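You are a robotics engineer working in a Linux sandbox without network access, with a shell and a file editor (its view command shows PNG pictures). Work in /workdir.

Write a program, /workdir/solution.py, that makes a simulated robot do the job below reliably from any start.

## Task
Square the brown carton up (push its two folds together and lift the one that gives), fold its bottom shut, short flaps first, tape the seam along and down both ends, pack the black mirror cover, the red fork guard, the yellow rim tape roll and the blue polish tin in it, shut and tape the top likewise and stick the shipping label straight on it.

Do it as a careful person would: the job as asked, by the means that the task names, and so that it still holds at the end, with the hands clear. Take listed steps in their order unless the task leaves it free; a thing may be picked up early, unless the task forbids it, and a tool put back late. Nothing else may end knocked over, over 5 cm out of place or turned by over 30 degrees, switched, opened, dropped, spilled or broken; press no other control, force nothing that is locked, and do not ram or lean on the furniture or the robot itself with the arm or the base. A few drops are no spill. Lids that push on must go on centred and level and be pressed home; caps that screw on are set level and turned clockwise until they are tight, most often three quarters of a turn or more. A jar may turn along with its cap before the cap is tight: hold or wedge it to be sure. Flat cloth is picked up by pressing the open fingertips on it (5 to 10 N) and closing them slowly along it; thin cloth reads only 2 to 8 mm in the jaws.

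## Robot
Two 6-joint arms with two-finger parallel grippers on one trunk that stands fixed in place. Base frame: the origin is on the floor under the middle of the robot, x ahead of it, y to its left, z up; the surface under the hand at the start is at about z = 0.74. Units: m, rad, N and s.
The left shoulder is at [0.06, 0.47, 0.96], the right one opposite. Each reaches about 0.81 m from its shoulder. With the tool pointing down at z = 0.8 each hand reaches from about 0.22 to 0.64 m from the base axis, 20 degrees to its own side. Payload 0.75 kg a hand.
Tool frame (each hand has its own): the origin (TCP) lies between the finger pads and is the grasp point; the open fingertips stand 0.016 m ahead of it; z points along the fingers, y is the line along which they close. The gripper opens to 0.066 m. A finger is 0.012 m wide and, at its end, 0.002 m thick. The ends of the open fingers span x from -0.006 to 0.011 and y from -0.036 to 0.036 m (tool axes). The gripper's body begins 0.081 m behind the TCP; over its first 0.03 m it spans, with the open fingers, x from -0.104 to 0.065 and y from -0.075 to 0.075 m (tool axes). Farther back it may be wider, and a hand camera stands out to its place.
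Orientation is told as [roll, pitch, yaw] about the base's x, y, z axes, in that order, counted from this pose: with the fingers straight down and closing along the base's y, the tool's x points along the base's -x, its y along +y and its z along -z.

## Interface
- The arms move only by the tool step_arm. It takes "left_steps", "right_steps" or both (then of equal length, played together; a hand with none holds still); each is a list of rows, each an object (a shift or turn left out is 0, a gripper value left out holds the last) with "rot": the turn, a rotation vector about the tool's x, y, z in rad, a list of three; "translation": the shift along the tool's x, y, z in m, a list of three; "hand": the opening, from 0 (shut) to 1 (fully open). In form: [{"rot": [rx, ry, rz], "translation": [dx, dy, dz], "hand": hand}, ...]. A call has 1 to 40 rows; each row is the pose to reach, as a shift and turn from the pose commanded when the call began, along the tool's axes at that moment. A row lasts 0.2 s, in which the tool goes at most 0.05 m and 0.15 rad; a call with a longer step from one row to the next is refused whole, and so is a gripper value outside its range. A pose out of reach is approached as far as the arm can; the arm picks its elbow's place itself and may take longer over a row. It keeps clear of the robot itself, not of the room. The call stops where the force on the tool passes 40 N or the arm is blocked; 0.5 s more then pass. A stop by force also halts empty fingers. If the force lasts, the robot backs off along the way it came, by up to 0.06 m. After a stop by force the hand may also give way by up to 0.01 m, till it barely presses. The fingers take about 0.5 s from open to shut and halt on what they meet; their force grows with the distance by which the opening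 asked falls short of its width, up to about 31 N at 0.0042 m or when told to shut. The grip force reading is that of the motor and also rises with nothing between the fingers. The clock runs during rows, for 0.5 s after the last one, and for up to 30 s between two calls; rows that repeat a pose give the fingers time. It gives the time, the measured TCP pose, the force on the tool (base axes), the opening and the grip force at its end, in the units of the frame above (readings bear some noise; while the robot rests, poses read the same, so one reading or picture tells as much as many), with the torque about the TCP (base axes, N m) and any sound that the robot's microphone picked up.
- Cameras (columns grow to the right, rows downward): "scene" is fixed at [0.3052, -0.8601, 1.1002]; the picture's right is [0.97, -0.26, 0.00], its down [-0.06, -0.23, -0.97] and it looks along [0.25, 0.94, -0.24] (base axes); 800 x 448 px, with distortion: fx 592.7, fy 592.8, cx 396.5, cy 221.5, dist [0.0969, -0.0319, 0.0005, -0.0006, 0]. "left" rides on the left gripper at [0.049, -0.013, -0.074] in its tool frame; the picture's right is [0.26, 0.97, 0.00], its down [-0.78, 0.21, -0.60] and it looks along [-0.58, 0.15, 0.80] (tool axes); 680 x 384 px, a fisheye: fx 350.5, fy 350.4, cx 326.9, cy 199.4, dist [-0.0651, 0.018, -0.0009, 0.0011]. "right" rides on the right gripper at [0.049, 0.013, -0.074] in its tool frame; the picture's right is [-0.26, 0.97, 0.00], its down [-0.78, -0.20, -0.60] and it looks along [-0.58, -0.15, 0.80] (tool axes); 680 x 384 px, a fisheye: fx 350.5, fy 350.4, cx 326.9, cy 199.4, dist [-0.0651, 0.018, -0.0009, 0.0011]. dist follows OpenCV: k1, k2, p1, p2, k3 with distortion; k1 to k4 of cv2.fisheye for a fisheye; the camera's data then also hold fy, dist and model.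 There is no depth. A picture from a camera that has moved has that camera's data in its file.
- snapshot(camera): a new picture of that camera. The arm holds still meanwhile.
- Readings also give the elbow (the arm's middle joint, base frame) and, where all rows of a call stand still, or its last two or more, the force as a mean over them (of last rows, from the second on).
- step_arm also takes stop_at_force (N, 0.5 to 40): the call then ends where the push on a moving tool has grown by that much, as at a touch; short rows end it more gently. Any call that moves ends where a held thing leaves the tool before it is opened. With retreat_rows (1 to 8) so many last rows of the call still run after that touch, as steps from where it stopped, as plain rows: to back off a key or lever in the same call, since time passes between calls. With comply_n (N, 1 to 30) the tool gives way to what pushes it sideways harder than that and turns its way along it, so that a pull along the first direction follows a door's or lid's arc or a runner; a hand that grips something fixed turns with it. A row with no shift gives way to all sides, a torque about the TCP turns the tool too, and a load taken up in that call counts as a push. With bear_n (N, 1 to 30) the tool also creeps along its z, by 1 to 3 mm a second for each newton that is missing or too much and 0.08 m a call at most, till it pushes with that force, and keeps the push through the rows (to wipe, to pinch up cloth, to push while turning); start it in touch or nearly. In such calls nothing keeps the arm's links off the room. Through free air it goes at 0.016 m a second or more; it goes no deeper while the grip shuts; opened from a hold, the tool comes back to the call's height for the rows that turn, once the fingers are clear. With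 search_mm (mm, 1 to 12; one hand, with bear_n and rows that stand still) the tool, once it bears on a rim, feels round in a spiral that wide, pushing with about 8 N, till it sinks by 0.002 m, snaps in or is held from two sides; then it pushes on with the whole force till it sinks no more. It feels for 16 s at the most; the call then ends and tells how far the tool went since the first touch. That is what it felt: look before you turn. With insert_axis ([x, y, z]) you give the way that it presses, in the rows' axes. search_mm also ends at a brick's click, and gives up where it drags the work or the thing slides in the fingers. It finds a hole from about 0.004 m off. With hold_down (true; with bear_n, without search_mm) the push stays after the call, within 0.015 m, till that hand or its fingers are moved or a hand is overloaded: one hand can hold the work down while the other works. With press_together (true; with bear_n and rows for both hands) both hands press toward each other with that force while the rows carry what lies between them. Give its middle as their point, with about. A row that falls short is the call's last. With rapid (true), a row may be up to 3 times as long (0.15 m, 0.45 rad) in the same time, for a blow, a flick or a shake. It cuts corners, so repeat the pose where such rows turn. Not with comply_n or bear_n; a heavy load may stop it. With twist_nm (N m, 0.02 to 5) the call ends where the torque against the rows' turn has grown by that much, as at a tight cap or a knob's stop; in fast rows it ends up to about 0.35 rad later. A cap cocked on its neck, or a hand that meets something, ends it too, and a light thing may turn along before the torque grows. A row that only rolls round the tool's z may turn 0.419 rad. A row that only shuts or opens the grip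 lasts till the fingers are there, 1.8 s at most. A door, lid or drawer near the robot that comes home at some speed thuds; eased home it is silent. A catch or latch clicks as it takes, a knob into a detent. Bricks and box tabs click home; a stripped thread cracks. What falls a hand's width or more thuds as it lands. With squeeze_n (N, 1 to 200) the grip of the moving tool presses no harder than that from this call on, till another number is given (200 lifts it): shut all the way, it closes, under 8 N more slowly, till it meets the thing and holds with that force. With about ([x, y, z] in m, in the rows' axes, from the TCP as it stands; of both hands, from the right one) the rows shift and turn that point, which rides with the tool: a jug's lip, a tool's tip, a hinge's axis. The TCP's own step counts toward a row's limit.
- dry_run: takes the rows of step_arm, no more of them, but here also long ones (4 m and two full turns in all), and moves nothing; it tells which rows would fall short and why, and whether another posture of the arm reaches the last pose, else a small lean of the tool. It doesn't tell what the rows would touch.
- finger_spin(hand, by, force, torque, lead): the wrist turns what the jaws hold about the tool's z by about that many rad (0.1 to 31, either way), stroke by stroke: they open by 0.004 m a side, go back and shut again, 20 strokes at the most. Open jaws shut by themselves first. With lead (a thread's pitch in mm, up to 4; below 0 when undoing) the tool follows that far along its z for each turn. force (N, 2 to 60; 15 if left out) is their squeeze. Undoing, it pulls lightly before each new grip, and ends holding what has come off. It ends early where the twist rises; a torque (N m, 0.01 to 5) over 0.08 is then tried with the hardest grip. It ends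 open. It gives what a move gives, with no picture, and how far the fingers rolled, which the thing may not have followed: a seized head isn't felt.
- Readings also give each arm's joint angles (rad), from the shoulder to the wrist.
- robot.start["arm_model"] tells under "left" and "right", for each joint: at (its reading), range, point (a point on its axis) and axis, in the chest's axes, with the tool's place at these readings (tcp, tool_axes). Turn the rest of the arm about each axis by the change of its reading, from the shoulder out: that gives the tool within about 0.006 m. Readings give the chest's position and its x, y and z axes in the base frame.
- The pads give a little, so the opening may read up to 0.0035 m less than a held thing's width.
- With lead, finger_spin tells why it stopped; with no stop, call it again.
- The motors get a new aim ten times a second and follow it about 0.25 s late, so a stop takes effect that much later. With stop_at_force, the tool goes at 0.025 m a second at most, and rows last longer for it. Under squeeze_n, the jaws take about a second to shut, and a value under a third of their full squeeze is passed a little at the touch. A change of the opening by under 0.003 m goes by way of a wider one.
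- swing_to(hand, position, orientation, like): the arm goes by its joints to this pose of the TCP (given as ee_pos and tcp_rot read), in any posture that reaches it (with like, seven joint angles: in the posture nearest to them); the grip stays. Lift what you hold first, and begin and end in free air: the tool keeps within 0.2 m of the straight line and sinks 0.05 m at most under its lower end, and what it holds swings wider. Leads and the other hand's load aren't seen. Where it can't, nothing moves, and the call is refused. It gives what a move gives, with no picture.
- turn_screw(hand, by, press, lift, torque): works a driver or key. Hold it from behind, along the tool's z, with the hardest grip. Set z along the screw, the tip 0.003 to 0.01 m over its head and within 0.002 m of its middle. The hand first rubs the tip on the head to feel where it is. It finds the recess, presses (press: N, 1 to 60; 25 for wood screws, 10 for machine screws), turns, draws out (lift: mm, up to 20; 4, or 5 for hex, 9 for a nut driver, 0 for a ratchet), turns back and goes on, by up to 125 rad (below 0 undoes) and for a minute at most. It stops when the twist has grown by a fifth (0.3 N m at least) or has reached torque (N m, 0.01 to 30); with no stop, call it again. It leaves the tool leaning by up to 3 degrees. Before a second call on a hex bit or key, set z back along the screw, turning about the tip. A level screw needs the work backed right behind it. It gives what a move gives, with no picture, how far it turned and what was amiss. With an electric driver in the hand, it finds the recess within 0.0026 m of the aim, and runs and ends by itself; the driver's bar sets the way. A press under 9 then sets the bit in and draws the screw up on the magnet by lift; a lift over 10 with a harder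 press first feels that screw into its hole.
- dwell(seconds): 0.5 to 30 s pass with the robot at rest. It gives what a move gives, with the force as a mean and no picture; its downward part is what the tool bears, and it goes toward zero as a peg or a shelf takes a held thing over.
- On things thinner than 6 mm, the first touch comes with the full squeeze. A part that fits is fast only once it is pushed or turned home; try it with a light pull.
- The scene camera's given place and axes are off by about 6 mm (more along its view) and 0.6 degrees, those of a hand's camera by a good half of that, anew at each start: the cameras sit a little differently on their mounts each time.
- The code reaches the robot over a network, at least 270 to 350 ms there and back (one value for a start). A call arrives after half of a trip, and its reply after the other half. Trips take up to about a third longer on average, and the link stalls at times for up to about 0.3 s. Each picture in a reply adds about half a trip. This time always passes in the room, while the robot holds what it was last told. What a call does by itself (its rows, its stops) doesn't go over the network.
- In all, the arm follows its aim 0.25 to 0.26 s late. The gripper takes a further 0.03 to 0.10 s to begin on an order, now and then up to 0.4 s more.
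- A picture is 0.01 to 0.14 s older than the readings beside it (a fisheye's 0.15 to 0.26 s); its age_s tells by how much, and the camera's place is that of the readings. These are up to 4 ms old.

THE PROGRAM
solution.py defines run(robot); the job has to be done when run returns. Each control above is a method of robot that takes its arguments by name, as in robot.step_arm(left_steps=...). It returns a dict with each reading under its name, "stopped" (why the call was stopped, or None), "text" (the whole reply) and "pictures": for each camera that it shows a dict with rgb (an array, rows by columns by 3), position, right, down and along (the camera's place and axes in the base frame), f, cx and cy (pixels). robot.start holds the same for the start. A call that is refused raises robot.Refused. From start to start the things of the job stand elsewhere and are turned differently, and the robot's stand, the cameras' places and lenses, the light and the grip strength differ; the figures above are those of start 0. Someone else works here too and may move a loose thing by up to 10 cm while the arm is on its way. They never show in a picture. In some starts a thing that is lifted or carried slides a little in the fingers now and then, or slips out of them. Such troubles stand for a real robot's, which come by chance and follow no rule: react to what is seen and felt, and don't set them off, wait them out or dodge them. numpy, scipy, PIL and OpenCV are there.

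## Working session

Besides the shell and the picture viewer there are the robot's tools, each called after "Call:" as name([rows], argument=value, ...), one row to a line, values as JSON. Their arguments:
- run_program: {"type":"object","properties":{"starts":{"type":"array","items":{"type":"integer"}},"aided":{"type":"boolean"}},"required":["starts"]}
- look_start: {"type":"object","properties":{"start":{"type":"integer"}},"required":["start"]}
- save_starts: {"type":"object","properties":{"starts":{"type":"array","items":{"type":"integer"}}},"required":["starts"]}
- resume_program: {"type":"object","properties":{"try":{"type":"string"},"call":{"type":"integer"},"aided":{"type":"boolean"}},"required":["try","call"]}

Start 0 reads:
t: 0.0
left_ee_pos: [0.342, 0.3678, 0.9962]
left_tcp_rot: [0.007, 0.016, -0.004]
left_ft_force: [-0.1, -0.4, -0.5]
left_moment: [-0.06, 0.0, 0.06]
left_width: 0.066
left_grasp_force: 0.1
left_joint angles: [0.349, -0.157, 0.0, 1.963, -0.002, 1.354, 0.346]
left_elbow: [0.0708, 0.4661, 1.2661]
right_ee_pos: [0.3511, 0.0102, 0.9793]
right_tcp_rot: [-0.012, 0.008, 0.007]
right_ft_force: [-1.1, -2.1, 0.2]
right_moment: [0.02, 0.01, 0.02]
right_width: 0.066
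right_grasp_force: 0.1
right_joint angles: [1.026, 0.972, 0.0, 0.26, 0.002, 1.925, 1.018]
right_elbow: [0.2061, -0.229, 1.08]
chest position: [-0.0001, -0.0001, 0.9599]
chest axes: [[1.0, 0.0, 0.0], [0.0, 1.0, 0.0], [0.0, 0.0, 1.0]]
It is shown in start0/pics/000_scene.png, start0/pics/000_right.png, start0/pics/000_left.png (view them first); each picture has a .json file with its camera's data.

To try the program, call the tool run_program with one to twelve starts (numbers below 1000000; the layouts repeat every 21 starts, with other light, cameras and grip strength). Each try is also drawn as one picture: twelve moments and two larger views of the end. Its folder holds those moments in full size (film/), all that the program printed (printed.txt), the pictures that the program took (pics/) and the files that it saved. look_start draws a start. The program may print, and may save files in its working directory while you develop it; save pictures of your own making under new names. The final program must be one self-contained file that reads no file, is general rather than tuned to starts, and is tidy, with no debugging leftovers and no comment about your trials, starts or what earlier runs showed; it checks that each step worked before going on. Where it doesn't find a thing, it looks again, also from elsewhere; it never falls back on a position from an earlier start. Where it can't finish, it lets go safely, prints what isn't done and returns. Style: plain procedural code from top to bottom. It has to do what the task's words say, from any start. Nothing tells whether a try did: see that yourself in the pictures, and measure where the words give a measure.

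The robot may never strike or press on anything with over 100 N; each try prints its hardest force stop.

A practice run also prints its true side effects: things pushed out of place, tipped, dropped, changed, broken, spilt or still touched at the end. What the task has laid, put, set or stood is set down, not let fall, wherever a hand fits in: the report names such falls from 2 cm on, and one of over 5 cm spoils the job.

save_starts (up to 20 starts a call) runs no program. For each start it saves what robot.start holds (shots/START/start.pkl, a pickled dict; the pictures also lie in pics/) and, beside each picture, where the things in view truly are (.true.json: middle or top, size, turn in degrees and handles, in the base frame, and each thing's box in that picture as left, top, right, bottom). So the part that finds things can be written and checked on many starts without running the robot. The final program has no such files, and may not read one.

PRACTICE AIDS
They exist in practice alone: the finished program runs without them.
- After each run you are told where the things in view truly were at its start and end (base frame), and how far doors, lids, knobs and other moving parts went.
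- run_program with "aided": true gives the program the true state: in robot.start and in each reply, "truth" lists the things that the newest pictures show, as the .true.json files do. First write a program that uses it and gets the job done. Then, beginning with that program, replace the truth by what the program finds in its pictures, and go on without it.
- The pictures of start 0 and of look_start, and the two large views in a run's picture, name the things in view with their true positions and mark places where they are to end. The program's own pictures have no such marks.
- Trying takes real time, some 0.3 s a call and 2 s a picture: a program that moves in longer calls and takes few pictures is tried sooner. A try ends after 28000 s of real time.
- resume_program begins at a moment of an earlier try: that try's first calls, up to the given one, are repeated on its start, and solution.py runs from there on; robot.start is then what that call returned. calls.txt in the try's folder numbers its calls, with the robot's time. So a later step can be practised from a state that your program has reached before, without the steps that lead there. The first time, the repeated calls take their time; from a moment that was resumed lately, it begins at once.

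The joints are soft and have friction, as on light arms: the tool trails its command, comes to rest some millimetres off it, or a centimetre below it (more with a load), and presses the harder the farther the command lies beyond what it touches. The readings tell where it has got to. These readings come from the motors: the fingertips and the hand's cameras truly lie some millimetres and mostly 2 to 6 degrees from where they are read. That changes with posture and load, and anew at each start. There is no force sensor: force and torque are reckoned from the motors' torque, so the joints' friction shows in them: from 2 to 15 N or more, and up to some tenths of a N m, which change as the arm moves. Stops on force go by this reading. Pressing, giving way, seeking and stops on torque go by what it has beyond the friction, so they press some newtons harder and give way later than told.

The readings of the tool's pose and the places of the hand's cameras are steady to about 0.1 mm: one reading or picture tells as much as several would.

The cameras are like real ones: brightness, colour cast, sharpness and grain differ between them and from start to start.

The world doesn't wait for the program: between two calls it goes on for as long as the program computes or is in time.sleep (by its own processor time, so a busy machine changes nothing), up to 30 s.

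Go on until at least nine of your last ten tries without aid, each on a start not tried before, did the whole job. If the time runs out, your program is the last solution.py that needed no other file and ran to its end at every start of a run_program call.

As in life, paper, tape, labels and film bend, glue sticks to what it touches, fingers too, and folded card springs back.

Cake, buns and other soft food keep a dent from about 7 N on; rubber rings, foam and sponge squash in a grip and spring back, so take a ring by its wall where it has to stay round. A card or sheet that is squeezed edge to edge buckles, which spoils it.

```bash
cd /workdir; ls -laR . | head -50; cat start0/pics/*.json; nproc; free -g; python3 -V
```

```text
.:
total 16
drwxr-xr-x  4 agent agent 4096 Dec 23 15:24 .
drwxr-xr-x 22 root  root  4096 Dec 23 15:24 ..
drwxr-xr-x  2 agent agent 4096 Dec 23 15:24 pics
drwxr-xr-x  3 agent agent 4096 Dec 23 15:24 start0

./pics:
total 8
drwxr-xr-x 2 agent agent 4096 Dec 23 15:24 .
drwxr-xr-x 4 agent agent 4096 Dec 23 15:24 ..

./start0:
total 12
drwxr-xr-x 3 agent agent 4096 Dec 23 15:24 .
drwxr-xr-x 4 agent agent 4096 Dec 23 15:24 ..
drwxr-xr-x 2 agent agent 4096 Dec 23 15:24 pics

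./start0/pics:
total 1276
drwxr-xr-x 2 agent agent   4096 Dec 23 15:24 .
drwxr-xr-x 3 agent agent   4096 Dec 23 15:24 ..
-rw-r--r-- 1 agent agent    273 Jan  1  1970 000_left.json
-rw-r--r-- 1 agent agent 354770 Jan  1  1970 000_left.png
-rw-r--r-- 1 agent agent    272 Jan  1  1970 000_right.json
-rw-r--r-- 1 agent agent 425486 Jan  1  1970 000_right.png
-rw-r--r-- 1 agent agent    278 Jan  1  1970 000_scene.json
-rw-r--r-- 1 agent agent 503184 Jan  1  1970 000_scene.png
{"position": [0.2956, 0.3541, 1.0705], "right": [-0.2537, 0.9672, 0.0108], "down": [0.7858, 0.1995, 0.5854], "along": [0.564, 0.1571, -0.8107], "f": 350.5, "cx": 326.9, "cy": 199.4, "fy": 350.4, "dist": [-0.0651, 0.018, -0.0009, 0.0011], "model": "fisheye", "age_s": 0.176}{"position": [0.3024, 0.0233, 1.0536], "right": [0.2481, 0.9686, -0.015], "down": [0.7822, -0.1912, 0.593], "along": [0.5715, -0.1588, -0.8051], "f": 350.5, "cx": 326.9, "cy": 199.4, "fy": 350.4, "dist": [-0.0651, 0.018, -0.0009, 0.0011], "model": "fisheye", "age_s": 0.2}{"position": [0.3052, -0.8601, 1.1002], "right": [0.9655, -0.2605, 0.0], "down": [-0.0616, -0.2283, -0.9716], "along": [0.2531, 0.9381, -0.2364], "f": 592.7, "cx": 396.5, "cy": 221.5, "fy": 592.8, "dist": [0.0969, -0.0319, 0.0005, -0.0006, 0], "model": "radial", "age_s": 0.071}2
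               total        used        free      shared  buff/cache   available
Mem:               3           0           3           0           0           3
Swap:              0           0           0
Python 3.13.15
```

View /workdir/start0/pics/000_scene.png

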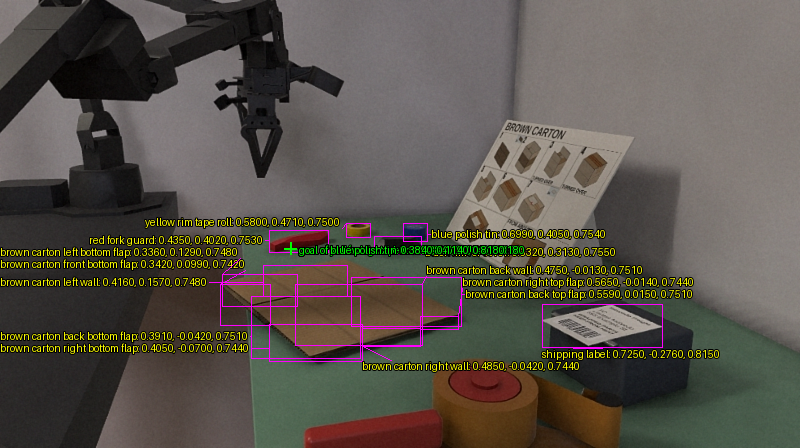

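View /workdir/start0/pics/000_right.png

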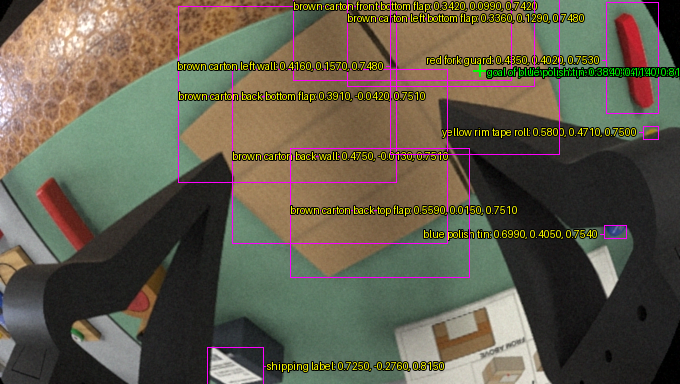

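View /workdir/start0/pics/000_left.png

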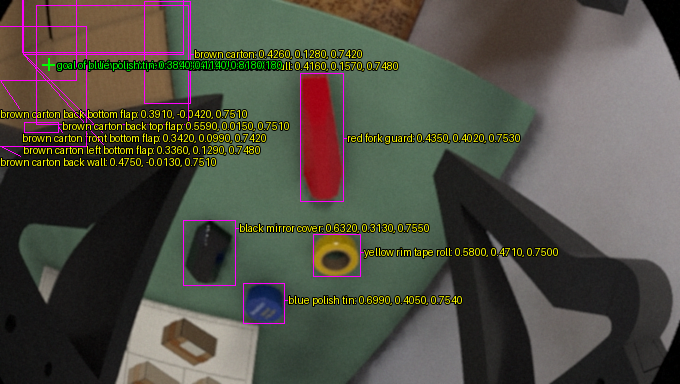

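Call:
save_starts(starts=[0,1,2,3,4,5,6,7,8,9,10,11,12,13,14,15,16,17,18,19])

```text
shots/0: start.pkl, pics/000_scene.true.json, pics/000_right.true.json, pics/000_left.true.json
shots/1: start.pkl, pics/000_scene.true.json, pics/000_right.true.json, pics/000_left.true.json
shots/2: start.pkl, pics/000_scene.true.json, pics/000_right.true.json, pics/000_left.true.json
shots/3: start.pkl, pics/000_scene.true.json, pics/000_right.true.json, pics/000_left.true.json
shots/4: start.pkl, pics/000_scene.true.json, pics/000_right.true.json, pics/000_left.true.json
shots/5: start.pkl, pics/000_scene.true.json, pics/000_right.true.json, pics/000_left.true.json
shots/6: start.pkl, pics/000_scene.true.json, pics/000_right.true.json, pics/000_left.true.json
shots/7: start.pkl, pics/000_scene.true.json, pics/000_right.true.json, pics/000_left.true.json
shots/8: start.pkl, pics/000_scene.true.json, pics/000_right.true.json, pics/000_left.true.json
shots/9: start.pkl, pics/000_scene.true.json, pics/000_right.true.json, pics/000_left.true.json
shots/10: start.pkl, pics/000_scene.true.json, pics/000_right.true.json, pics/000_left.true.json
shots/11: start.pkl, pics/000_scene.true.json, pics/000_right.true.json, pics/000_left.true.json
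shots/12: start.pkl, pics/000_scene.true.json, pics/000_right.true.json, pics/000_left.true.json
shots/13: start.pkl, pics/000_scene.true.json, pics/000_right.true.json, pics/000_left.true.json
shots/14: start.pkl, pics/000_scene.true.json, pics/000_right.true.json, pics/000_left.true.json
shots/15: start.pkl, pics/000_scene.true.json, pics/000_right.true.json, pics/000_left.true.json
shots/16: start.pkl, pics/000_scene.true.json, pics/000_right.true.json, pics/000_left.true.json
shots/17: start.pkl, pics/000_scene.true.json, pics/000_right.true.json, pics/000_left.true.json
shots/18: start.pkl, pics/000_scene.true.json, pics/000_right.true.json, pics/000_left.true.json
shots/19: start.pkl, pics/000_scene.true.json, pics/000_right.true.json, pics/000_left.true.json
```

Call:
look_start(start=1)

```text
t: 0.0
left_ee_pos: [0.319, 0.3478, 1.0452]
left_tcp_rot: [0.008, 0.014, 0.0]
left_ft_force: [0.5, 0.4, -0.1]
left_moment: [0.03, -0.02, 0.0]
left_width: 0.066
left_grasp_force: 0.0
left_joint angles: [0.442, -0.227, 0.0, 1.866, -0.002, 1.518, 0.44]
left_elbow: [0.0508, 0.474, 1.2659]
right_ee_pos: [0.3499, -0.03, 0.9972]
right_tcp_rot: [-0.021, 0.016, 0.011]
right_ft_force: [-0.5, -0.7, 0.3]
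right_moment: [0.05, 0.01, -0.01]
right_width: 0.066
right_grasp_force: 0.0
right_joint angles: [0.988, 0.679, 0.0, 0.756, 0.002, 1.733, 0.977]
right_elbow: [0.189, -0.274, 1.156]
chest position: [-0.0001, -0.0002, 0.96]
chest axes: [[1.0, 0.0004, 0.0], [-0.0004, 1.0, 0.0], [0.0, 0.0, 1.0]]
pictures: runs/002_start1/pics/000_scene.png, runs/002_start1/pics/000_right.png, runs/002_start1/pics/000_left.png
```

```bash
cd /workdir; cat shots/0/pics/000_scene.true.json; echo; python3 -c "
import pickle
d=pickle.load(open('shots/0/start.pkl','rb'))
for k,v in d.items():
    if k=='pictures':
        for c,p in v.items():
            print(c,{a:(b if a!='rgb' else b.shape) for a,b in p.items()})
    else: print(k,v)
"; ls runs/*; python3 -c "import cv2,scipy,numpy;print(cv2.__version__,scipy.__version__,numpy.__version__)"; pip list 2>/dev/null
```

```text
{"time_s": 0.0, "things": [{"name": "brown carton", "centre": [0.426, 0.128, 0.742], "size": [0.21, 0.101, 0.004], "yaw": -71.0, "tilt": 0, "foot_top_z": [0.74, 0.743]}, {"name": "black mirror cover", "centre": [0.632, 0.313, 0.755], "size": [0.102, 0.049, 0.03], "yaw": -8.0, "tilt": 0, "foot_top_z": [0.74, 0.77], "box": [374, 236, 421, 254]}, {"name": "brown carton inside", "top": [0.384, 0.114, 0.818], "size": [0.198, 0.138], "yaw": -71.0}, {"name": "red fork guard", "centre": [0.435, 0.402, 0.753], "size": [0.13, 0.042, 0.025], "yaw": 23.0, "tilt": 0, "foot_top_z": [0.74, 0.765], "box": [269, 230, 328, 252]}, {"name": "yellow rim tape roll", "centre": [0.58, 0.471, 0.75], "size": [0.056, 0.056, 0.02], "yaw": -164.0, "tilt": 0, "foot_top_z": [0.74, 0.76], "box": [346, 223, 370, 237]}, {"name": "blue polish tin", "centre": [0.699, 0.405, 0.754], "size": [0.056, 0.056, 0.028], "yaw": 161.0, "tilt": 0, "foot_top_z": [0.74,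 0.768], "box": [403, 223, 427, 241]}, {"name": "shipping label", "centre": [0.725, -0.276, 0.815], "size": [0.076, 0.114, 0.0], "yaw": -78.0, "tilt": 0, "foot_top_z": [0.814, 0.816], "box": [542, 304, 662, 347]}, {"name": "brown carton back bottom flap", "centre": [0.391, -0.042, 0.751], "handles": [[0.374, -0.084, 0.751]], "moves": "turns", "axis": [0.33, -0.95, 0.0], "pivot": [0.427, -0.03, 0.751], "now": 0.0, "shut_open": [90.0, 0.0], "box": [251, 296, 360, 358]}, {"name": "brown carton front bottom flap", "centre": [0.342, 0.099, 0.742], "handles": [[0.303, 0.122, 0.742]], "moves": "turns", "axis": [-0.33, 0.95, 0.0], "pivot": [0.378, 0.112, 0.742], "now": 0.0, "shut_open": [90.0, 0.0], "box": [220, 284, 270, 325]}, {"name": "brown carton right bottom flap", "centre": [0.405, -0.07, 0.744], "handles": [[0.369, -0.057, 0.744]], "moves": "turns", "axis": [-0.33, 0.94, -0.03], "pivot": [0.441, -0.057, 0.744], "now": -0.0, "shut_open": [90.0, 0.0], "box": [269, 324, 362, 361]}, {"name": "brown carton left bottom flap", "centre": [0.336, 0.129, 0.748], "handles": [[0.316, 0.097, 0.749]], "moves": "turns", "axis": [0.33, -0.94, 0.03], "pivot": [0.372, 0.142, 0.748], "now": 0.0, "shut_open": [90.0, 0.0], "box": [222, 274, 297, 306]}, {"name": "brown carton back wall", "centre": [0.475, -0.013, 0.751], "moves": "turns", "axis": [-0.95, -0.33, 0.0], "pivot": [0.509, -0.113, 0.749], "now": 178.0, "shut_open": [90.0, 0.0], "box": [295, 284, 422, 345]}, {"name": "brown carton right wall", "centre": [0.485, -0.042, 0.744], "moves": "turns", "axis": [-0.95, -0.33, 0.0], "pivot": [0.46, 0.029, 0.743], "now": 2.0, "shut_open": [90.0, 0.0], "box": [362, 328, 420, 346]}, {"name": "brown carton left wall", "centre": [0.416, 0.157, 0.748], "moves": "turns", "axis": [-0.95, -0.33, 0.0],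 "pivot": [0.441, 0.086, 0.749], "now": 2.0, "shut_open": [90.0, 0.0], "box": [263, 265, 347, 296]}, {"name": "brown carton back top flap", "centre": [0.559, 0.015, 0.751], "handles": [[0.587, 0.025, 0.751]], "moves": "turns", "axis": [-0.33, 0.95, 0.0], "pivot": [0.523, 0.003, 0.751], "now": 0.0, "shut_open": [90.0, 0.0], "box": [351, 277, 461, 326]}, {"name": "brown carton right top flap", "centre": [0.565, -0.014, 0.744], "handles": [[0.593, -0.005, 0.744]], "moves": "turns", "axis": [0.33, -0.94, 0.03], "pivot": [0.529, -0.027, 0.744], "now": -0.0, "shut_open": [90.0, 0.0], "box": [420, 316, 458, 329]}]}
stopped None
text t: 0.0
left_ee_pos: [0.342, 0.3678, 0.9962]
left_tcp_rot: [0.007, 0.016, -0.004]
left_ft_force: [-0.1, -0.4, -0.5]
left_moment: [-0.06, 0.0, 0.06]
left_width: 0.066
left_grasp_force: 0.1
left_joint angles: [0.349, -0.157, 0.0, 1.963, -0.002, 1.354, 0.346]
left_elbow: [0.0708, 0.4661, 1.2661]
right_ee_pos: [0.3511, 0.0102, 0.9793]
right_tcp_rot: [-0.012, 0.008, 0.007]
right_ft_force: [-1.1, -2.1, 0.2]
right_moment: [0.02, 0.01, 0.02]
right_width: 0.066
right_grasp_force: 0.1
right_joint angles: [1.026, 0.972, 0.0, 0.26, 0.002, 1.925, 1.018]
right_elbow: [0.2061, -0.229, 1.08]
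chest position: [-0.0001, -0.0001, 0.9599]
chest axes: [[1.0, 0.0, 0.0], [0.0, 1.0, 0.0], [0.0, 0.0, 1.0]]
t 0.0
left_ee_pos [0.342, 0.3678, 0.9962]
left_tcp_rot [0.007, 0.016, -0.004]
left_ft_force [-0.1, -0.4, -0.5]
left_moment [-0.06, 0.0, 0.06]
left_width 0.066
left_grasp_force 0.1
left_joint angles [0.349, -0.157, 0.0, 1.963, -0.002, 1.354, 0.346]
left_elbow [0.0708, 0.4661, 1.2661]
right_ee_pos [0.3511, 0.0102, 0.9793]
right_tcp_rot [-0.012, 0.008, 0.007]
right_ft_force [-1.1, -2.1, 0.2]
right_moment [0.02, 0.01, 0.02]
right_width 0.066
right_grasp_force 0.1
right_joint angles [1.026, 0.972, 0.0, 0.26, 0.002, 1.925, 1.018]
right_elbow [0.2061, -0.229, 1.08]
chest position [-0.0001, -0.0001, 0.9599]
chest axes [[1.0, 0.0, 0.0], [0.0, 1.0, 0.0], [0.0, 0.0, 1.0]]
scene {'position': array([ 0.3052, -0.8601,  1.1002]), 'right': array([ 0.9655, -0.2605,  0.    ]), 'down': array([-0.0616, -0.2283, -0.9716]), 'along': array([ 0.2531,  0.9381, -0.2364]), 'f': 592.7, 'cx': 396.5, 'cy': 221.5, 'fy': 592.8, 'dist': array([ 0.0969, -0.0319,  0.0005, -0.0006,  0.    ]), 'model': 'radial', 'age_s': 0.071, 'rgb': (448, 800, 3)}
right {'position': array([0.3024, 0.0233, 1.0536]), 'right': array([ 0.2481,  0.9686, -0.015 ]), 'down': array([ 0.7822, -0.1912,  0.593 ]), 'along': array([ 0.5715, -0.1588, -0.8051]), 'f': 350.5, 'cx': 326.9, 'cy': 199.4, 'fy': 350.4, 'dist': array([-0.0651,  0.018 , -0.0009,  0.0011]), 'model': 'fisheye', 'age_s': 0.2, 'rgb': (384, 680, 3)}
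left {'position': array([0.2956, 0.3541, 1.0705]), 'right': array([-0.2537,  0.9672,  0.0108]), 'down': array([0.7858, 0.1995, 0.5854]), 'along': array([ 0.564 ,  0.1571, -0.8107]), 'f': 350.5, 'cx': 326.9, 'cy': 199.4, 'fy': 350.4, 'dist': array([-0.0651,  0.018 , -0.0009,  0.0011]), 'model': 'fisheye', 'age_s': 0.176, 'rgb': (384, 680, 3)}
arm_model {'left': {'at': [0.34854, -0.15795, 0.0, 1.9628, -0.00105, 1.35525, 0.34523], 'range': [[-3.05433, 3.05433], [-1.81514, 1.22173], [0.0, 0.0], [0.03491, 3.10669], [-3.05433, 3.05433], [-1.8326, 2.19911], [-3.05433, 3.05433]], 'point': [[0.06, 0.47, -0.0481], [0.06, 0.47, 0.0], [0.06, 0.47, 0.0], [0.0709, 0.466, 0.3056], [0.2538, 0.3996, 0.2592], [0.3452, 0.3664, 0.236], [0.3434, 0.3671, 0.1313]], 'axis': [[0.0, 0.0, -1.0], [0.3415, 0.9399, 0.0], [0.0, 0.0, 0.0], [0.3415, 0.9399, 0.0], [-0.9142, 0.3322, 0.232], [0.3417, 0.9398, 0.0011], [0.017, -0.0073, 0.9998]], 'slides': [False, False, False, False, False, False, False], 'tcp': [0.3419, 0.3678, 0.0363], 'tool_axes': [[-0.9999, 0.0027, 0.0163], [0.0028, 1.0, 0.0073], [-0.0162, 0.0073, -0.9998]]}, 'right': {'at': [1.02556, 0.97302, 0.0, 0.2597, 0.00122, 1.92457, 1.01753], 'range': [[-3.05433, 3.05433], [-1.81514, 1.22173], [0.0, 0.0], [0.03491, 3.10669], [-3.05433, 3.05433], [-1.8326, 2.19911], [-3.05433, 3.05433]], 'point': [[0.06, -0.47, -0.048], [0.06, -0.47, 0.0], [0.06, -0.47, 0.0], [0.206, -0.2293, 0.1196], [0.3038, -0.068, 0.186], [0.3528, 0.0127, 0.2191], [0.3518, 0.0113, 0.1144]], 'axis': [[0.0, 0.0, 1.0], [-0.855, 0.5186, 0.0], [0.0, 0.0, 0.0], [-0.855, 0.5186, 0.0], [0.4893, 0.8066, 0.3317], [-0.8552, 0.5183, 0.0011], [-0.0091, -0.0129, -0.9999]], 'slides': [False, False, False, False, False, False, False], 'tcp': [0.351, 0.0101, 0.0194], 'tool_axes': [[-0.9999, -0.0076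, 0.0084], [-0.0077, 0.9999, -0.0128], [-0.0083, -0.0129, -0.9999]]}}
pics
4.12.0 1.16.1 2.3.5
```

View /workdir/shots/0/pics/000_scene.png

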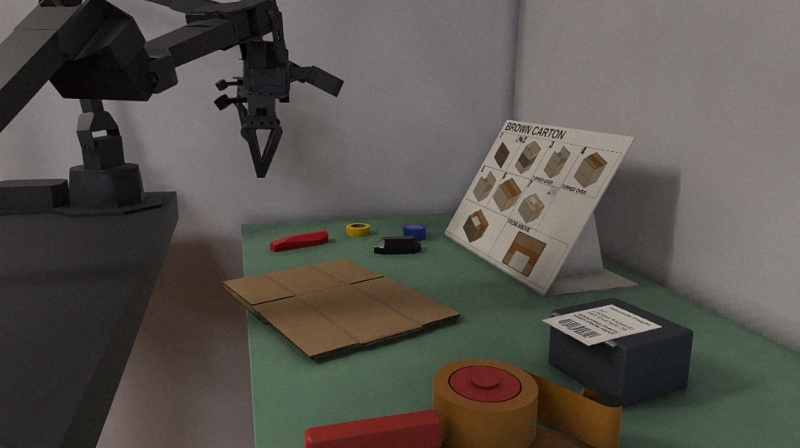

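View /workdir/runs/002_start1/pics/000_scene.png

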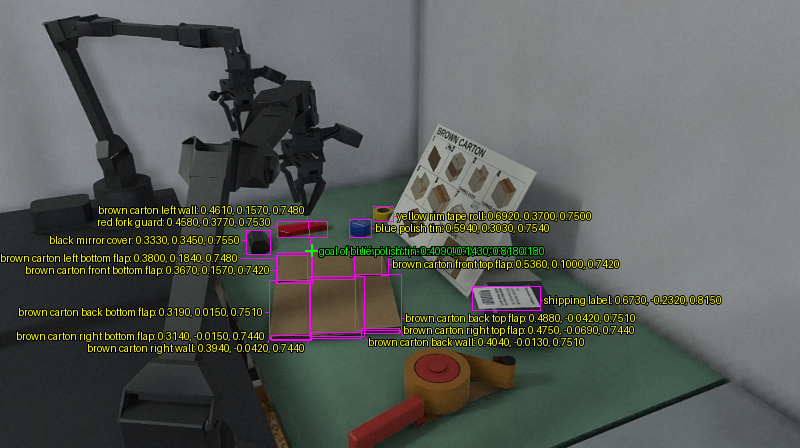

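```bash
cd /workdir; mkdir -p tmp; cat > mont.py <<'E'
import sys,cv2,numpy as np
def mont(files,out,cols=3,w=None,labels=None):
    ims=[cv2.imread(f) if isinstance(f,str) else f for f in files]
    if w: ims=[cv2.resize(i,(w,int(i.shape[0]*w/i.shape[1])),interpolation=cv2.INTER_AREA if w<i.shape[1] else cv2.INTER_CUBIC) for i in ims]
    H=max(i.shape[0] for i in ims);W=max(i.shape[1] for i in ims)
    rows=(len(ims)+cols-1)//cols
    M=np.zeros((rows*H,cols*W,3),np.uint8)
    for k,i in enumerate(ims):
        y,x=k//cols*H,k%cols*W
        M[y:y+i.shape[0],x:x+i.shape[1]]=i
        l=labels[k] if labels else (files[k].split('/')[-1][:-4] if isinstance(files[k],str) else str(k))
        cv2.putText(M,str(l),(x+4,y+16),0,0.5,(0,255,255),1)
    cv2.imwrite(out,M)
if __name__=='__main__':
    mont(sys.argv[4:],sys.argv[1],int(sys.argv[2]),int(sys.argv[3]) or None)
E
python3 -c "
from mont import *
mont([f'shots/{i}/pics/000_scene.png' for i in range(2,11)],'tmp/m1.png',3,660,list(range(2,11)))
mont([f'shots/{i}/pics/000_scene.png' for i in range(11,20)],'tmp/m2.png',3,660,list(range(11,20)))
import json,pickle
for i in range(20):
    d=pickle.load(open(f'shots/{i}/start.pkl','rb'))
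    T={}
    for c in ['scene','left','right']:
        for t in json.load(open(f'shots/{i}/pics/000_{c}.true.json'))['things']: T[t['name']]=t
    print(i,d['pictures']['scene']['position'],d['pictures']['scene']['along'],d['left_ee_pos'],d['right_ee_pos'])
    for n,t in T.items():
        if 'flap' in n or 'wall' in n: continue
        print('    ',n,t.get('centre',t.get('top')),t.get('size'),t.get('yaw'))
"
```

```text
0 [ 0.3052 -0.8601  1.1002] [ 0.2531  0.9381 -0.2364] [0.342, 0.3678, 0.9962] [0.3511, 0.0102, 0.9793]
     brown carton [0.426, 0.128, 0.742] [0.21, 0.101, 0.004] -71.0
     black mirror cover [0.632, 0.313, 0.755] [0.102, 0.049, 0.03] -8.0
     brown carton inside [0.384, 0.114, 0.818] [0.198, 0.138] -71.0
     red fork guard [0.435, 0.402, 0.753] [0.13, 0.042, 0.025] 23.0
     yellow rim tape roll [0.58, 0.471, 0.75] [0.056, 0.056, 0.02] -164.0
     blue polish tin [0.699, 0.405, 0.754] [0.056, 0.056, 0.028] 161.0
     shipping label [0.725, -0.276, 0.815] [0.076, 0.114, 0.0] -78.0
1 [ 0.0531 -1.0223  1.4254] [ 0.4018  0.8205 -0.4066] [0.319, 0.3478, 1.0452] [0.3499, -0.03, 0.9972]
     black mirror cover [0.333, 0.345, 0.755] [0.102, 0.049, 0.03] 83.0
     brown carton inside [0.409, 0.143, 0.818] [0.198, 0.138] -109.0
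     red fork guard [0.458, 0.377, 0.753] [0.13, 0.042, 0.025] 172.0
     yellow rim tape roll [0.692, 0.37, 0.75] [0.056, 0.056, 0.02] -98.0
     blue polish tin [0.594, 0.303, 0.754] [0.056, 0.056, 0.028] 123.0
     shipping label [0.673, -0.232, 0.815] [0.076, 0.114, 0.0] -113.0
2 [ 0.0311 -0.6795  1.1958] [ 0.5176  0.7759 -0.3606] [0.3756, 0.3479, 1.0166] [0.2864, -0.0213, 1.0057]
     brown carton [0.448, 0.077, 0.742] [0.21, 0.101, 0.004] -78.0
     black mirror cover [0.278, 0.262, 0.755] [0.102, 0.049, 0.03] -98.0
     brown carton inside [0.404, 0.068, 0.818] [0.198, 0.138] -78.0
     red fork guard [0.436, 0.275, 0.753] [0.13, 0.042, 0.025] 139.0
     yellow rim tape roll [0.631, 0.225, 0.75] [0.056, 0.056, 0.02] 159.0
     blue polish tin [0.566, 0.493, 0.754] [0.056, 0.056, 0.028] -73.0
     shipping label [0.68, -0.219, 0.815] [0.076, 0.114, 0.0] -107.0
3 [ 0.1844 -0.7151  1.0487] [ 0.2668  0.9438 -0.1953] [0.3502, 0.4822, 1.0428] [0.2866, -0.0028, 0.9455]
     brown carton [0.38, 0.145, 0.742] [0.21, 0.101, 0.004] -90.0
     black mirror cover [0.309, 0.455, 0.755] [0.102, 0.049, 0.03] -99.0
     brown carton inside [0.335, 0.145, 0.818] [0.198, 0.138] -90.0
     red fork guard [0.476, 0.427, 0.753] [0.13, 0.042, 0.025] 81.0
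     yellow rim tape roll [0.571, 0.298, 0.75] [0.056, 0.056, 0.02] 113.0
     blue polish tin [0.444, 0.308, 0.754] [0.056, 0.056, 0.028] 96.0
     shipping label [0.535, -0.185, 0.815] [0.076, 0.114, 0.0] -90.0
4 [ 0.0539 -0.6624  1.2456] [ 0.4221  0.803  -0.4208] [0.4015, 0.2715, 1.0096] [0.2828, -0.0579, 1.063]
     brown carton [0.43, 0.095, 0.742] [0.21, 0.101, 0.004] -90.0
     black mirror cover [0.505, 0.273, 0.755] [0.102, 0.049, 0.03] 5.0
     brown carton inside [0.385, 0.095, 0.818] [0.198, 0.138] -90.0
     red fork guard [0.355, 0.411, 0.753] [0.13, 0.042, 0.025] -27.0
     yellow rim tape roll [0.632, 0.066, 0.75] [0.056, 0.056, 0.02] 138.0
     blue polish tin [0.604, 0.199, 0.754] [0.056, 0.056, 0.028] -99.0
     shipping label [0.585, -0.235, 0.815] [0.076, 0.114, 0.0] -90.0
5 [ 0.0732 -0.7511  1.2737] [ 0.3441  0.8385 -0.4224] [0.3551, 0.3397, 0.9842] [0.2866, -0.03, 1.0732]
     brown carton [0.314, 0.093, 0.742] [0.21, 0.101, 0.004] -91.0
     black mirror cover [0.288, 0.297, 0.755] [0.102, 0.049, 0.03] -59.0
     brown carton inside [0.27, 0.094, 0.818] [0.198, 0.138] -91.0
     red fork guard [0.497, 0.375, 0.753] [0.13, 0.042, 0.025] 151.0
     yellow rim tape roll [0.523, 0.058, 0.75] [0.056, 0.056, 0.02] -84.0
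     blue polish tin [0.463, 0.49, 0.754] [0.056, 0.056, 0.028] 11.0
     shipping label [0.56, -0.274, 0.815] [0.076, 0.114, 0.0] -100.0
6 [-0.2368 -0.4941  1.1217] [ 0.7708  0.5843 -0.2541] [0.3896, 0.4225, 1.0442] [0.2858, -0.0322, 1.0601]
     brown carton [0.447, 0.105, 0.742] [0.21, 0.101, 0.004] -88.0
     black mirror cover [0.383, 0.372, 0.755] [0.102, 0.049, 0.03] 114.0
     brown carton inside [0.402, 0.103, 0.818] [0.198, 0.138] -88.0
     red fork guard [0.524, 0.421, 0.753] [0.13, 0.042, 0.025] 157.0
     yellow rim tape roll [0.654, 0.414, 0.75] [0.056, 0.056, 0.02] 48.0
     blue polish tin [0.567, 0.31, 0.754] [0.056, 0.056, 0.028] 28.0
     shipping label [0.673, -0.23, 0.815] [0.076, 0.114, 0.0] -87.0
7 [ 0.173  -0.8109  1.1192] [ 0.3101  0.9118 -0.2692] [0.3857, 0.3897, 1.0505] [0.2871, -0.0078, 1.0459]
     brown carton [0.384, 0.068, 0.742] [0.21, 0.101, 0.004] -93.0
     black mirror cover [0.372, 0.258, 0.755] [0.102, 0.049, 0.03] -28.0
     brown carton inside [0.34, 0.07, 0.818] [0.198, 0.138] -93.0
     red fork guard [0.601, 0.461, 0.753] [0.13, 0.042, 0.025] -139.0
     yellow rim tape roll [0.288, 0.433, 0.75] [0.056, 0.056, 0.02] 161.0
     blue polish tin [0.515, 0.294, 0.754] [0.056, 0.056, 0.028] -144.0
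     shipping label [0.617, -0.238, 0.815] [0.076, 0.114, 0.0] -116.0
8 [ 0.0705 -0.6811  1.2937] [ 0.4364  0.7873 -0.4356] [0.3738, 0.2665, 1.0448] [0.3507, -0.0109, 0.9747]
     black mirror cover [0.343, 0.343, 0.755] [0.102, 0.049, 0.03] -13.0
     brown carton inside [0.453, 0.077, 0.818] [0.198, 0.138] -123.0
     red fork guard [0.377, 0.476, 0.753] [0.13, 0.042, 0.025] -70.0
     yellow rim tape roll [0.591, 0.287, 0.75] [0.056, 0.056, 0.02] -38.0
     blue polish tin [0.482, 0.354, 0.754] [0.056, 0.056, 0.028] 43.0
     shipping label [0.673, -0.221, 0.815] [0.076, 0.114, 0.0] -116.0
9 [0.1664 0.2408 1.7945] [ 0.2418 -0.0582 -0.9686] [0.3328, 0.3101, 1.0076] [0.2841, -0.0483, 1.0596]
     black mirror cover [0.297, 0.239, 0.755] [0.102, 0.049, 0.03] 155.0
     brown carton inside [0.44, 0.128, 0.818] [0.198, 0.138] -102.0
     red fork guard [0.406, 0.431, 0.753] [0.13, 0.042, 0.025] -61.0
     yellow rim tape roll [0.465, 0.293, 0.75] [0.056, 0.056, 0.02] 30.0
     blue polish tin [0.556, 0.283, 0.754] [0.056, 0.056, 0.028] 104.0
     shipping label [0.621, -0.235, 0.815] [0.076, 0.114, 0.0] -85.0
     red tape gun [0.382, -0.307, 0.769] [0.307, 0.125, 0.058] 25.0
10 [0.228  0.1344 1.8568] [ 1.773e-01 -5.000e-04 -9.842e-01] [0.3426, 0.285, 0.9715] [0.2869, -0.0166, 1.0378]
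     brown carton [0.28, 0.09, 0.742] [0.21, 0.101, 0.004] -92.0
     black mirror cover [0.605, 0.302, 0.755] [0.102, 0.049, 0.03] 92.0
     brown carton inside [0.236, 0.091, 0.818] [0.198, 0.138] -92.0
     red fork guard [0.392, 0.352, 0.753] [0.13, 0.042, 0.025] 111.0
     yellow rim tape roll [0.509, 0.228, 0.75] [0.056, 0.056, 0.02] 40.0
     blue polish tin [0.557, 0.44, 0.754] [0.056, 0.056, 0.028] -116.0
     shipping label [0.561, -0.272, 0.815] [0.076, 0.114, 0.0] -87.0
     red tape gun [0.356, -0.287, 0.769] [0.307, 0.125, 0.058] 7.0
11 [-0.0132  0.2192  1.772 ] [ 0.3617 -0.0221 -0.932 ] [0.3445, 0.434, 1.079] [0.2862, 0.005, 0.9453]
     brown carton [0.299, 0.18, 0.742] [0.21, 0.101, 0.004] -89.0
     black mirror cover [0.553, 0.352, 0.755] [0.102, 0.049, 0.03] 3.0
     brown carton inside [0.254, 0.179, 0.818] [0.198, 0.138] -89.0
     red fork guard [0.315, 0.454, 0.753] [0.13, 0.042, 0.025] 25.0
     yellow rim tape roll [0.622, 0.435, 0.75] [0.056, 0.056, 0.02] -134.0
     blue polish tin [0.534, 0.205, 0.754] [0.056, 0.056, 0.028] -145.0
     shipping label [0.588, -0.155, 0.815] [0.076, 0.114, 0.0] -86.0
     red tape gun [0.376, -0.252, 0.769] [0.307, 0.125, 0.058] 6.0
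12 [ 0.1301 -0.7712  1.28  ] [ 0.4146  0.8037 -0.4269] [0.3576, 0.4196, 1.0146] [0.2868, -0.0017, 1.0457]
     brown carton [0.431, 0.087, 0.742] [0.21, 0.101, 0.004] -92.0
     black mirror cover [0.305, 0.249, 0.755] [0.102, 0.049, 0.03] -178.0
     brown carton inside [0.387, 0.089, 0.818] [0.198, 0.138] -92.0
     red fork guard [0.467, 0.389, 0.753] [0.13, 0.042, 0.025] 66.0
     yellow rim tape roll [0.312, 0.422, 0.75] [0.056, 0.056, 0.02] 31.0
     blue polish tin [0.316, 0.319, 0.754] [0.056, 0.056, 0.028] -177.0
     shipping label [0.657, -0.249, 0.815] [0.076, 0.114, 0.0] -58.0
13 [ 0.0929 -0.7375  1.1981] [ 0.3668  0.8623 -0.3492] [0.2912, 0.4247, 1.0372] [0.2807, 0.0548, 0.9444]
     brown carton [0.361, 0.133, 0.742] [0.21, 0.101, 0.004] -85.0
     black mirror cover [0.515, 0.543, 0.755] [0.102, 0.049, 0.03] 175.0
     brown carton inside [0.316, 0.129, 0.818] [0.198, 0.138] -85.0
     red fork guard [0.318, 0.329, 0.753] [0.13, 0.042, 0.025] -37.0
     yellow rim tape roll [0.523, 0.417, 0.75] [0.056, 0.056, 0.02] 155.0
     blue polish tin [0.314, 0.492, 0.754] [0.056, 0.056, 0.028] -142.0
     shipping label [0.593, -0.215, 0.815] [0.076, 0.114, 0.0] -70.0
14 [ 0.0989 -0.7462  1.2971] [ 0.3748  0.8123 -0.4468] [0.3342, 0.36, 1.0008] [0.3521, -0.0099, 1.0124]
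     brown carton [0.359, 0.102, 0.742] [0.21, 0.101, 0.004] -61.0
     black mirror cover [0.424, 0.331, 0.755] [0.102, 0.049, 0.03] 56.0
     brown carton inside [0.32, 0.08, 0.818] [0.198, 0.138] -61.0
     red fork guard [0.428, 0.484, 0.753] [0.13, 0.042, 0.025] 35.0
     yellow rim tape roll [0.587, 0.147, 0.75] [0.056, 0.056, 0.02] -64.0
     blue polish tin [0.561, 0.501, 0.754] [0.056, 0.056, 0.028] 130.0
     shipping label [0.655, -0.244, 0.815] [0.076, 0.114, 0.0] -125.0
15 [0.2275 0.2753 1.8353] [ 0.159  -0.1591 -0.9744] [0.3367, 0.3443, 0.986] [0.3498, -0.027, 0.9853]
     brown carton [0.314, 0.118, 0.742] [0.21, 0.101, 0.004] -87.0
     black mirror cover [0.27, 0.301, 0.755] [0.102, 0.049, 0.03] -19.0
     brown carton inside [0.269, 0.116, 0.818] [0.198, 0.138] -87.0
     red fork guard [0.35, 0.462, 0.753] [0.13, 0.042, 0.025] 74.0
     yellow rim tape roll [0.454, 0.338, 0.75] [0.056, 0.056, 0.02] -158.0
     blue polish tin [0.539, 0.148, 0.754] [0.056, 0.056, 0.028] 147.0
     shipping label [0.551, -0.213, 0.815] [0.076, 0.114, 0.0] -97.0
     label feeder [0.576, -0.216, 0.777] [0.12, 0.118, 0.075] -97.0
16 [0.2327 0.1229 1.8643] [ 0.1295  0.0145 -0.9915] [0.4187, 0.3328, 1.0058] [0.3489, -0.0442, 1.0219]
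     brown carton [0.353, 0.094, 0.742] [0.21, 0.101, 0.004] -95.0
     black mirror cover [0.299, 0.36, 0.755] [0.102, 0.049, 0.03] -97.0
     brown carton inside [0.308, 0.098, 0.818] [0.198, 0.138] -95.0
     red fork guard [0.464, 0.446, 0.753] [0.13, 0.042, 0.025] -76.0
     yellow rim tape roll [0.558, 0.063, 0.75] [0.056, 0.056, 0.02] -164.0
     blue polish tin [0.559, 0.338, 0.754] [0.056, 0.056, 0.028] -55.0
     shipping label [0.598, -0.277, 0.815] [0.076, 0.114, 0.0] -96.0
     red tape gun [0.409, -0.289, 0.769] [0.307, 0.125, 0.058] 18.0
17 [ 0.1519 -1.0502  1.1795] [ 0.2211  0.9426 -0.2504] [0.3561, 0.4224, 1.0518] [0.2875, -0.0081, 1.0402]
     brown carton [0.382, 0.117, 0.742] [0.21, 0.101, 0.004] -75.0
     black mirror cover [0.26, 0.344, 0.755] [0.102, 0.049, 0.03] 123.0
     brown carton inside [0.339, 0.105, 0.818] [0.198, 0.138] -75.0
     red fork guard [0.588, 0.49, 0.753] [0.13, 0.042, 0.025] 174.0
     yellow rim tape roll [0.381, 0.337, 0.75] [0.056, 0.056, 0.02] -26.0
     blue polish tin [0.569, 0.293, 0.754] [0.056, 0.056, 0.028] -117.0
     shipping label [0.537, -0.187, 0.815] [0.076, 0.114, 0.0] -92.0
18 [0.2631 0.1193 1.8747] [ 0.1538  0.0303 -0.9876] [0.3423, 0.3598, 1.0561] [0.2869, -0.0227, 1.0119]
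     brown carton [0.399, 0.101, 0.742] [0.21, 0.101, 0.004] -116.0
     black mirror cover [0.441, 0.306, 0.755] [0.102, 0.049, 0.03] -25.0
     brown carton inside [0.359, 0.12, 0.818] [0.198, 0.138] -116.0
     red fork guard [0.445, 0.477, 0.753] [0.13, 0.042, 0.025] 87.0
     yellow rim tape roll [0.654, 0.16, 0.75] [0.056, 0.056, 0.02] -158.0
     blue polish tin [0.608, 0.375, 0.754] [0.056, 0.056, 0.028] 42.0
     shipping label [0.677, -0.231, 0.815] [0.076, 0.114, 0.0] -101.0
     red tape gun [0.422, -0.297, 0.769] [0.307, 0.125, 0.058] 1.0
19 [ 0.1066 -0.7112  1.0735] [ 0.4526  0.8652 -0.2158] [0.4112, 0.4058, 1.0707] [0.2867, -0.0119, 0.9464]
     brown carton [0.451, 0.124, 0.742] [0.21, 0.101, 0.004] -84.0
     black mirror cover [0.316, 0.342, 0.755] [0.102, 0.049, 0.03] 67.0
     brown carton inside [0.407, 0.119, 0.818] [0.198, 0.138] -84.0
     red fork guard [0.595, 0.296, 0.753] [0.13, 0.042, 0.025] -69.0
     yellow rim tape roll [0.542, 0.499, 0.75] [0.056, 0.056, 0.02] 106.0
     blue polish tin [0.452, 0.396, 0.754] [0.056, 0.056, 0.028] -129.0
     shipping label [0.672, -0.184, 0.815] [0.076, 0.114, 0.0] -108.0
     red tape gun [0.426, -0.22, 0.769] [0.307, 0.125, 0.058] 10.0
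```

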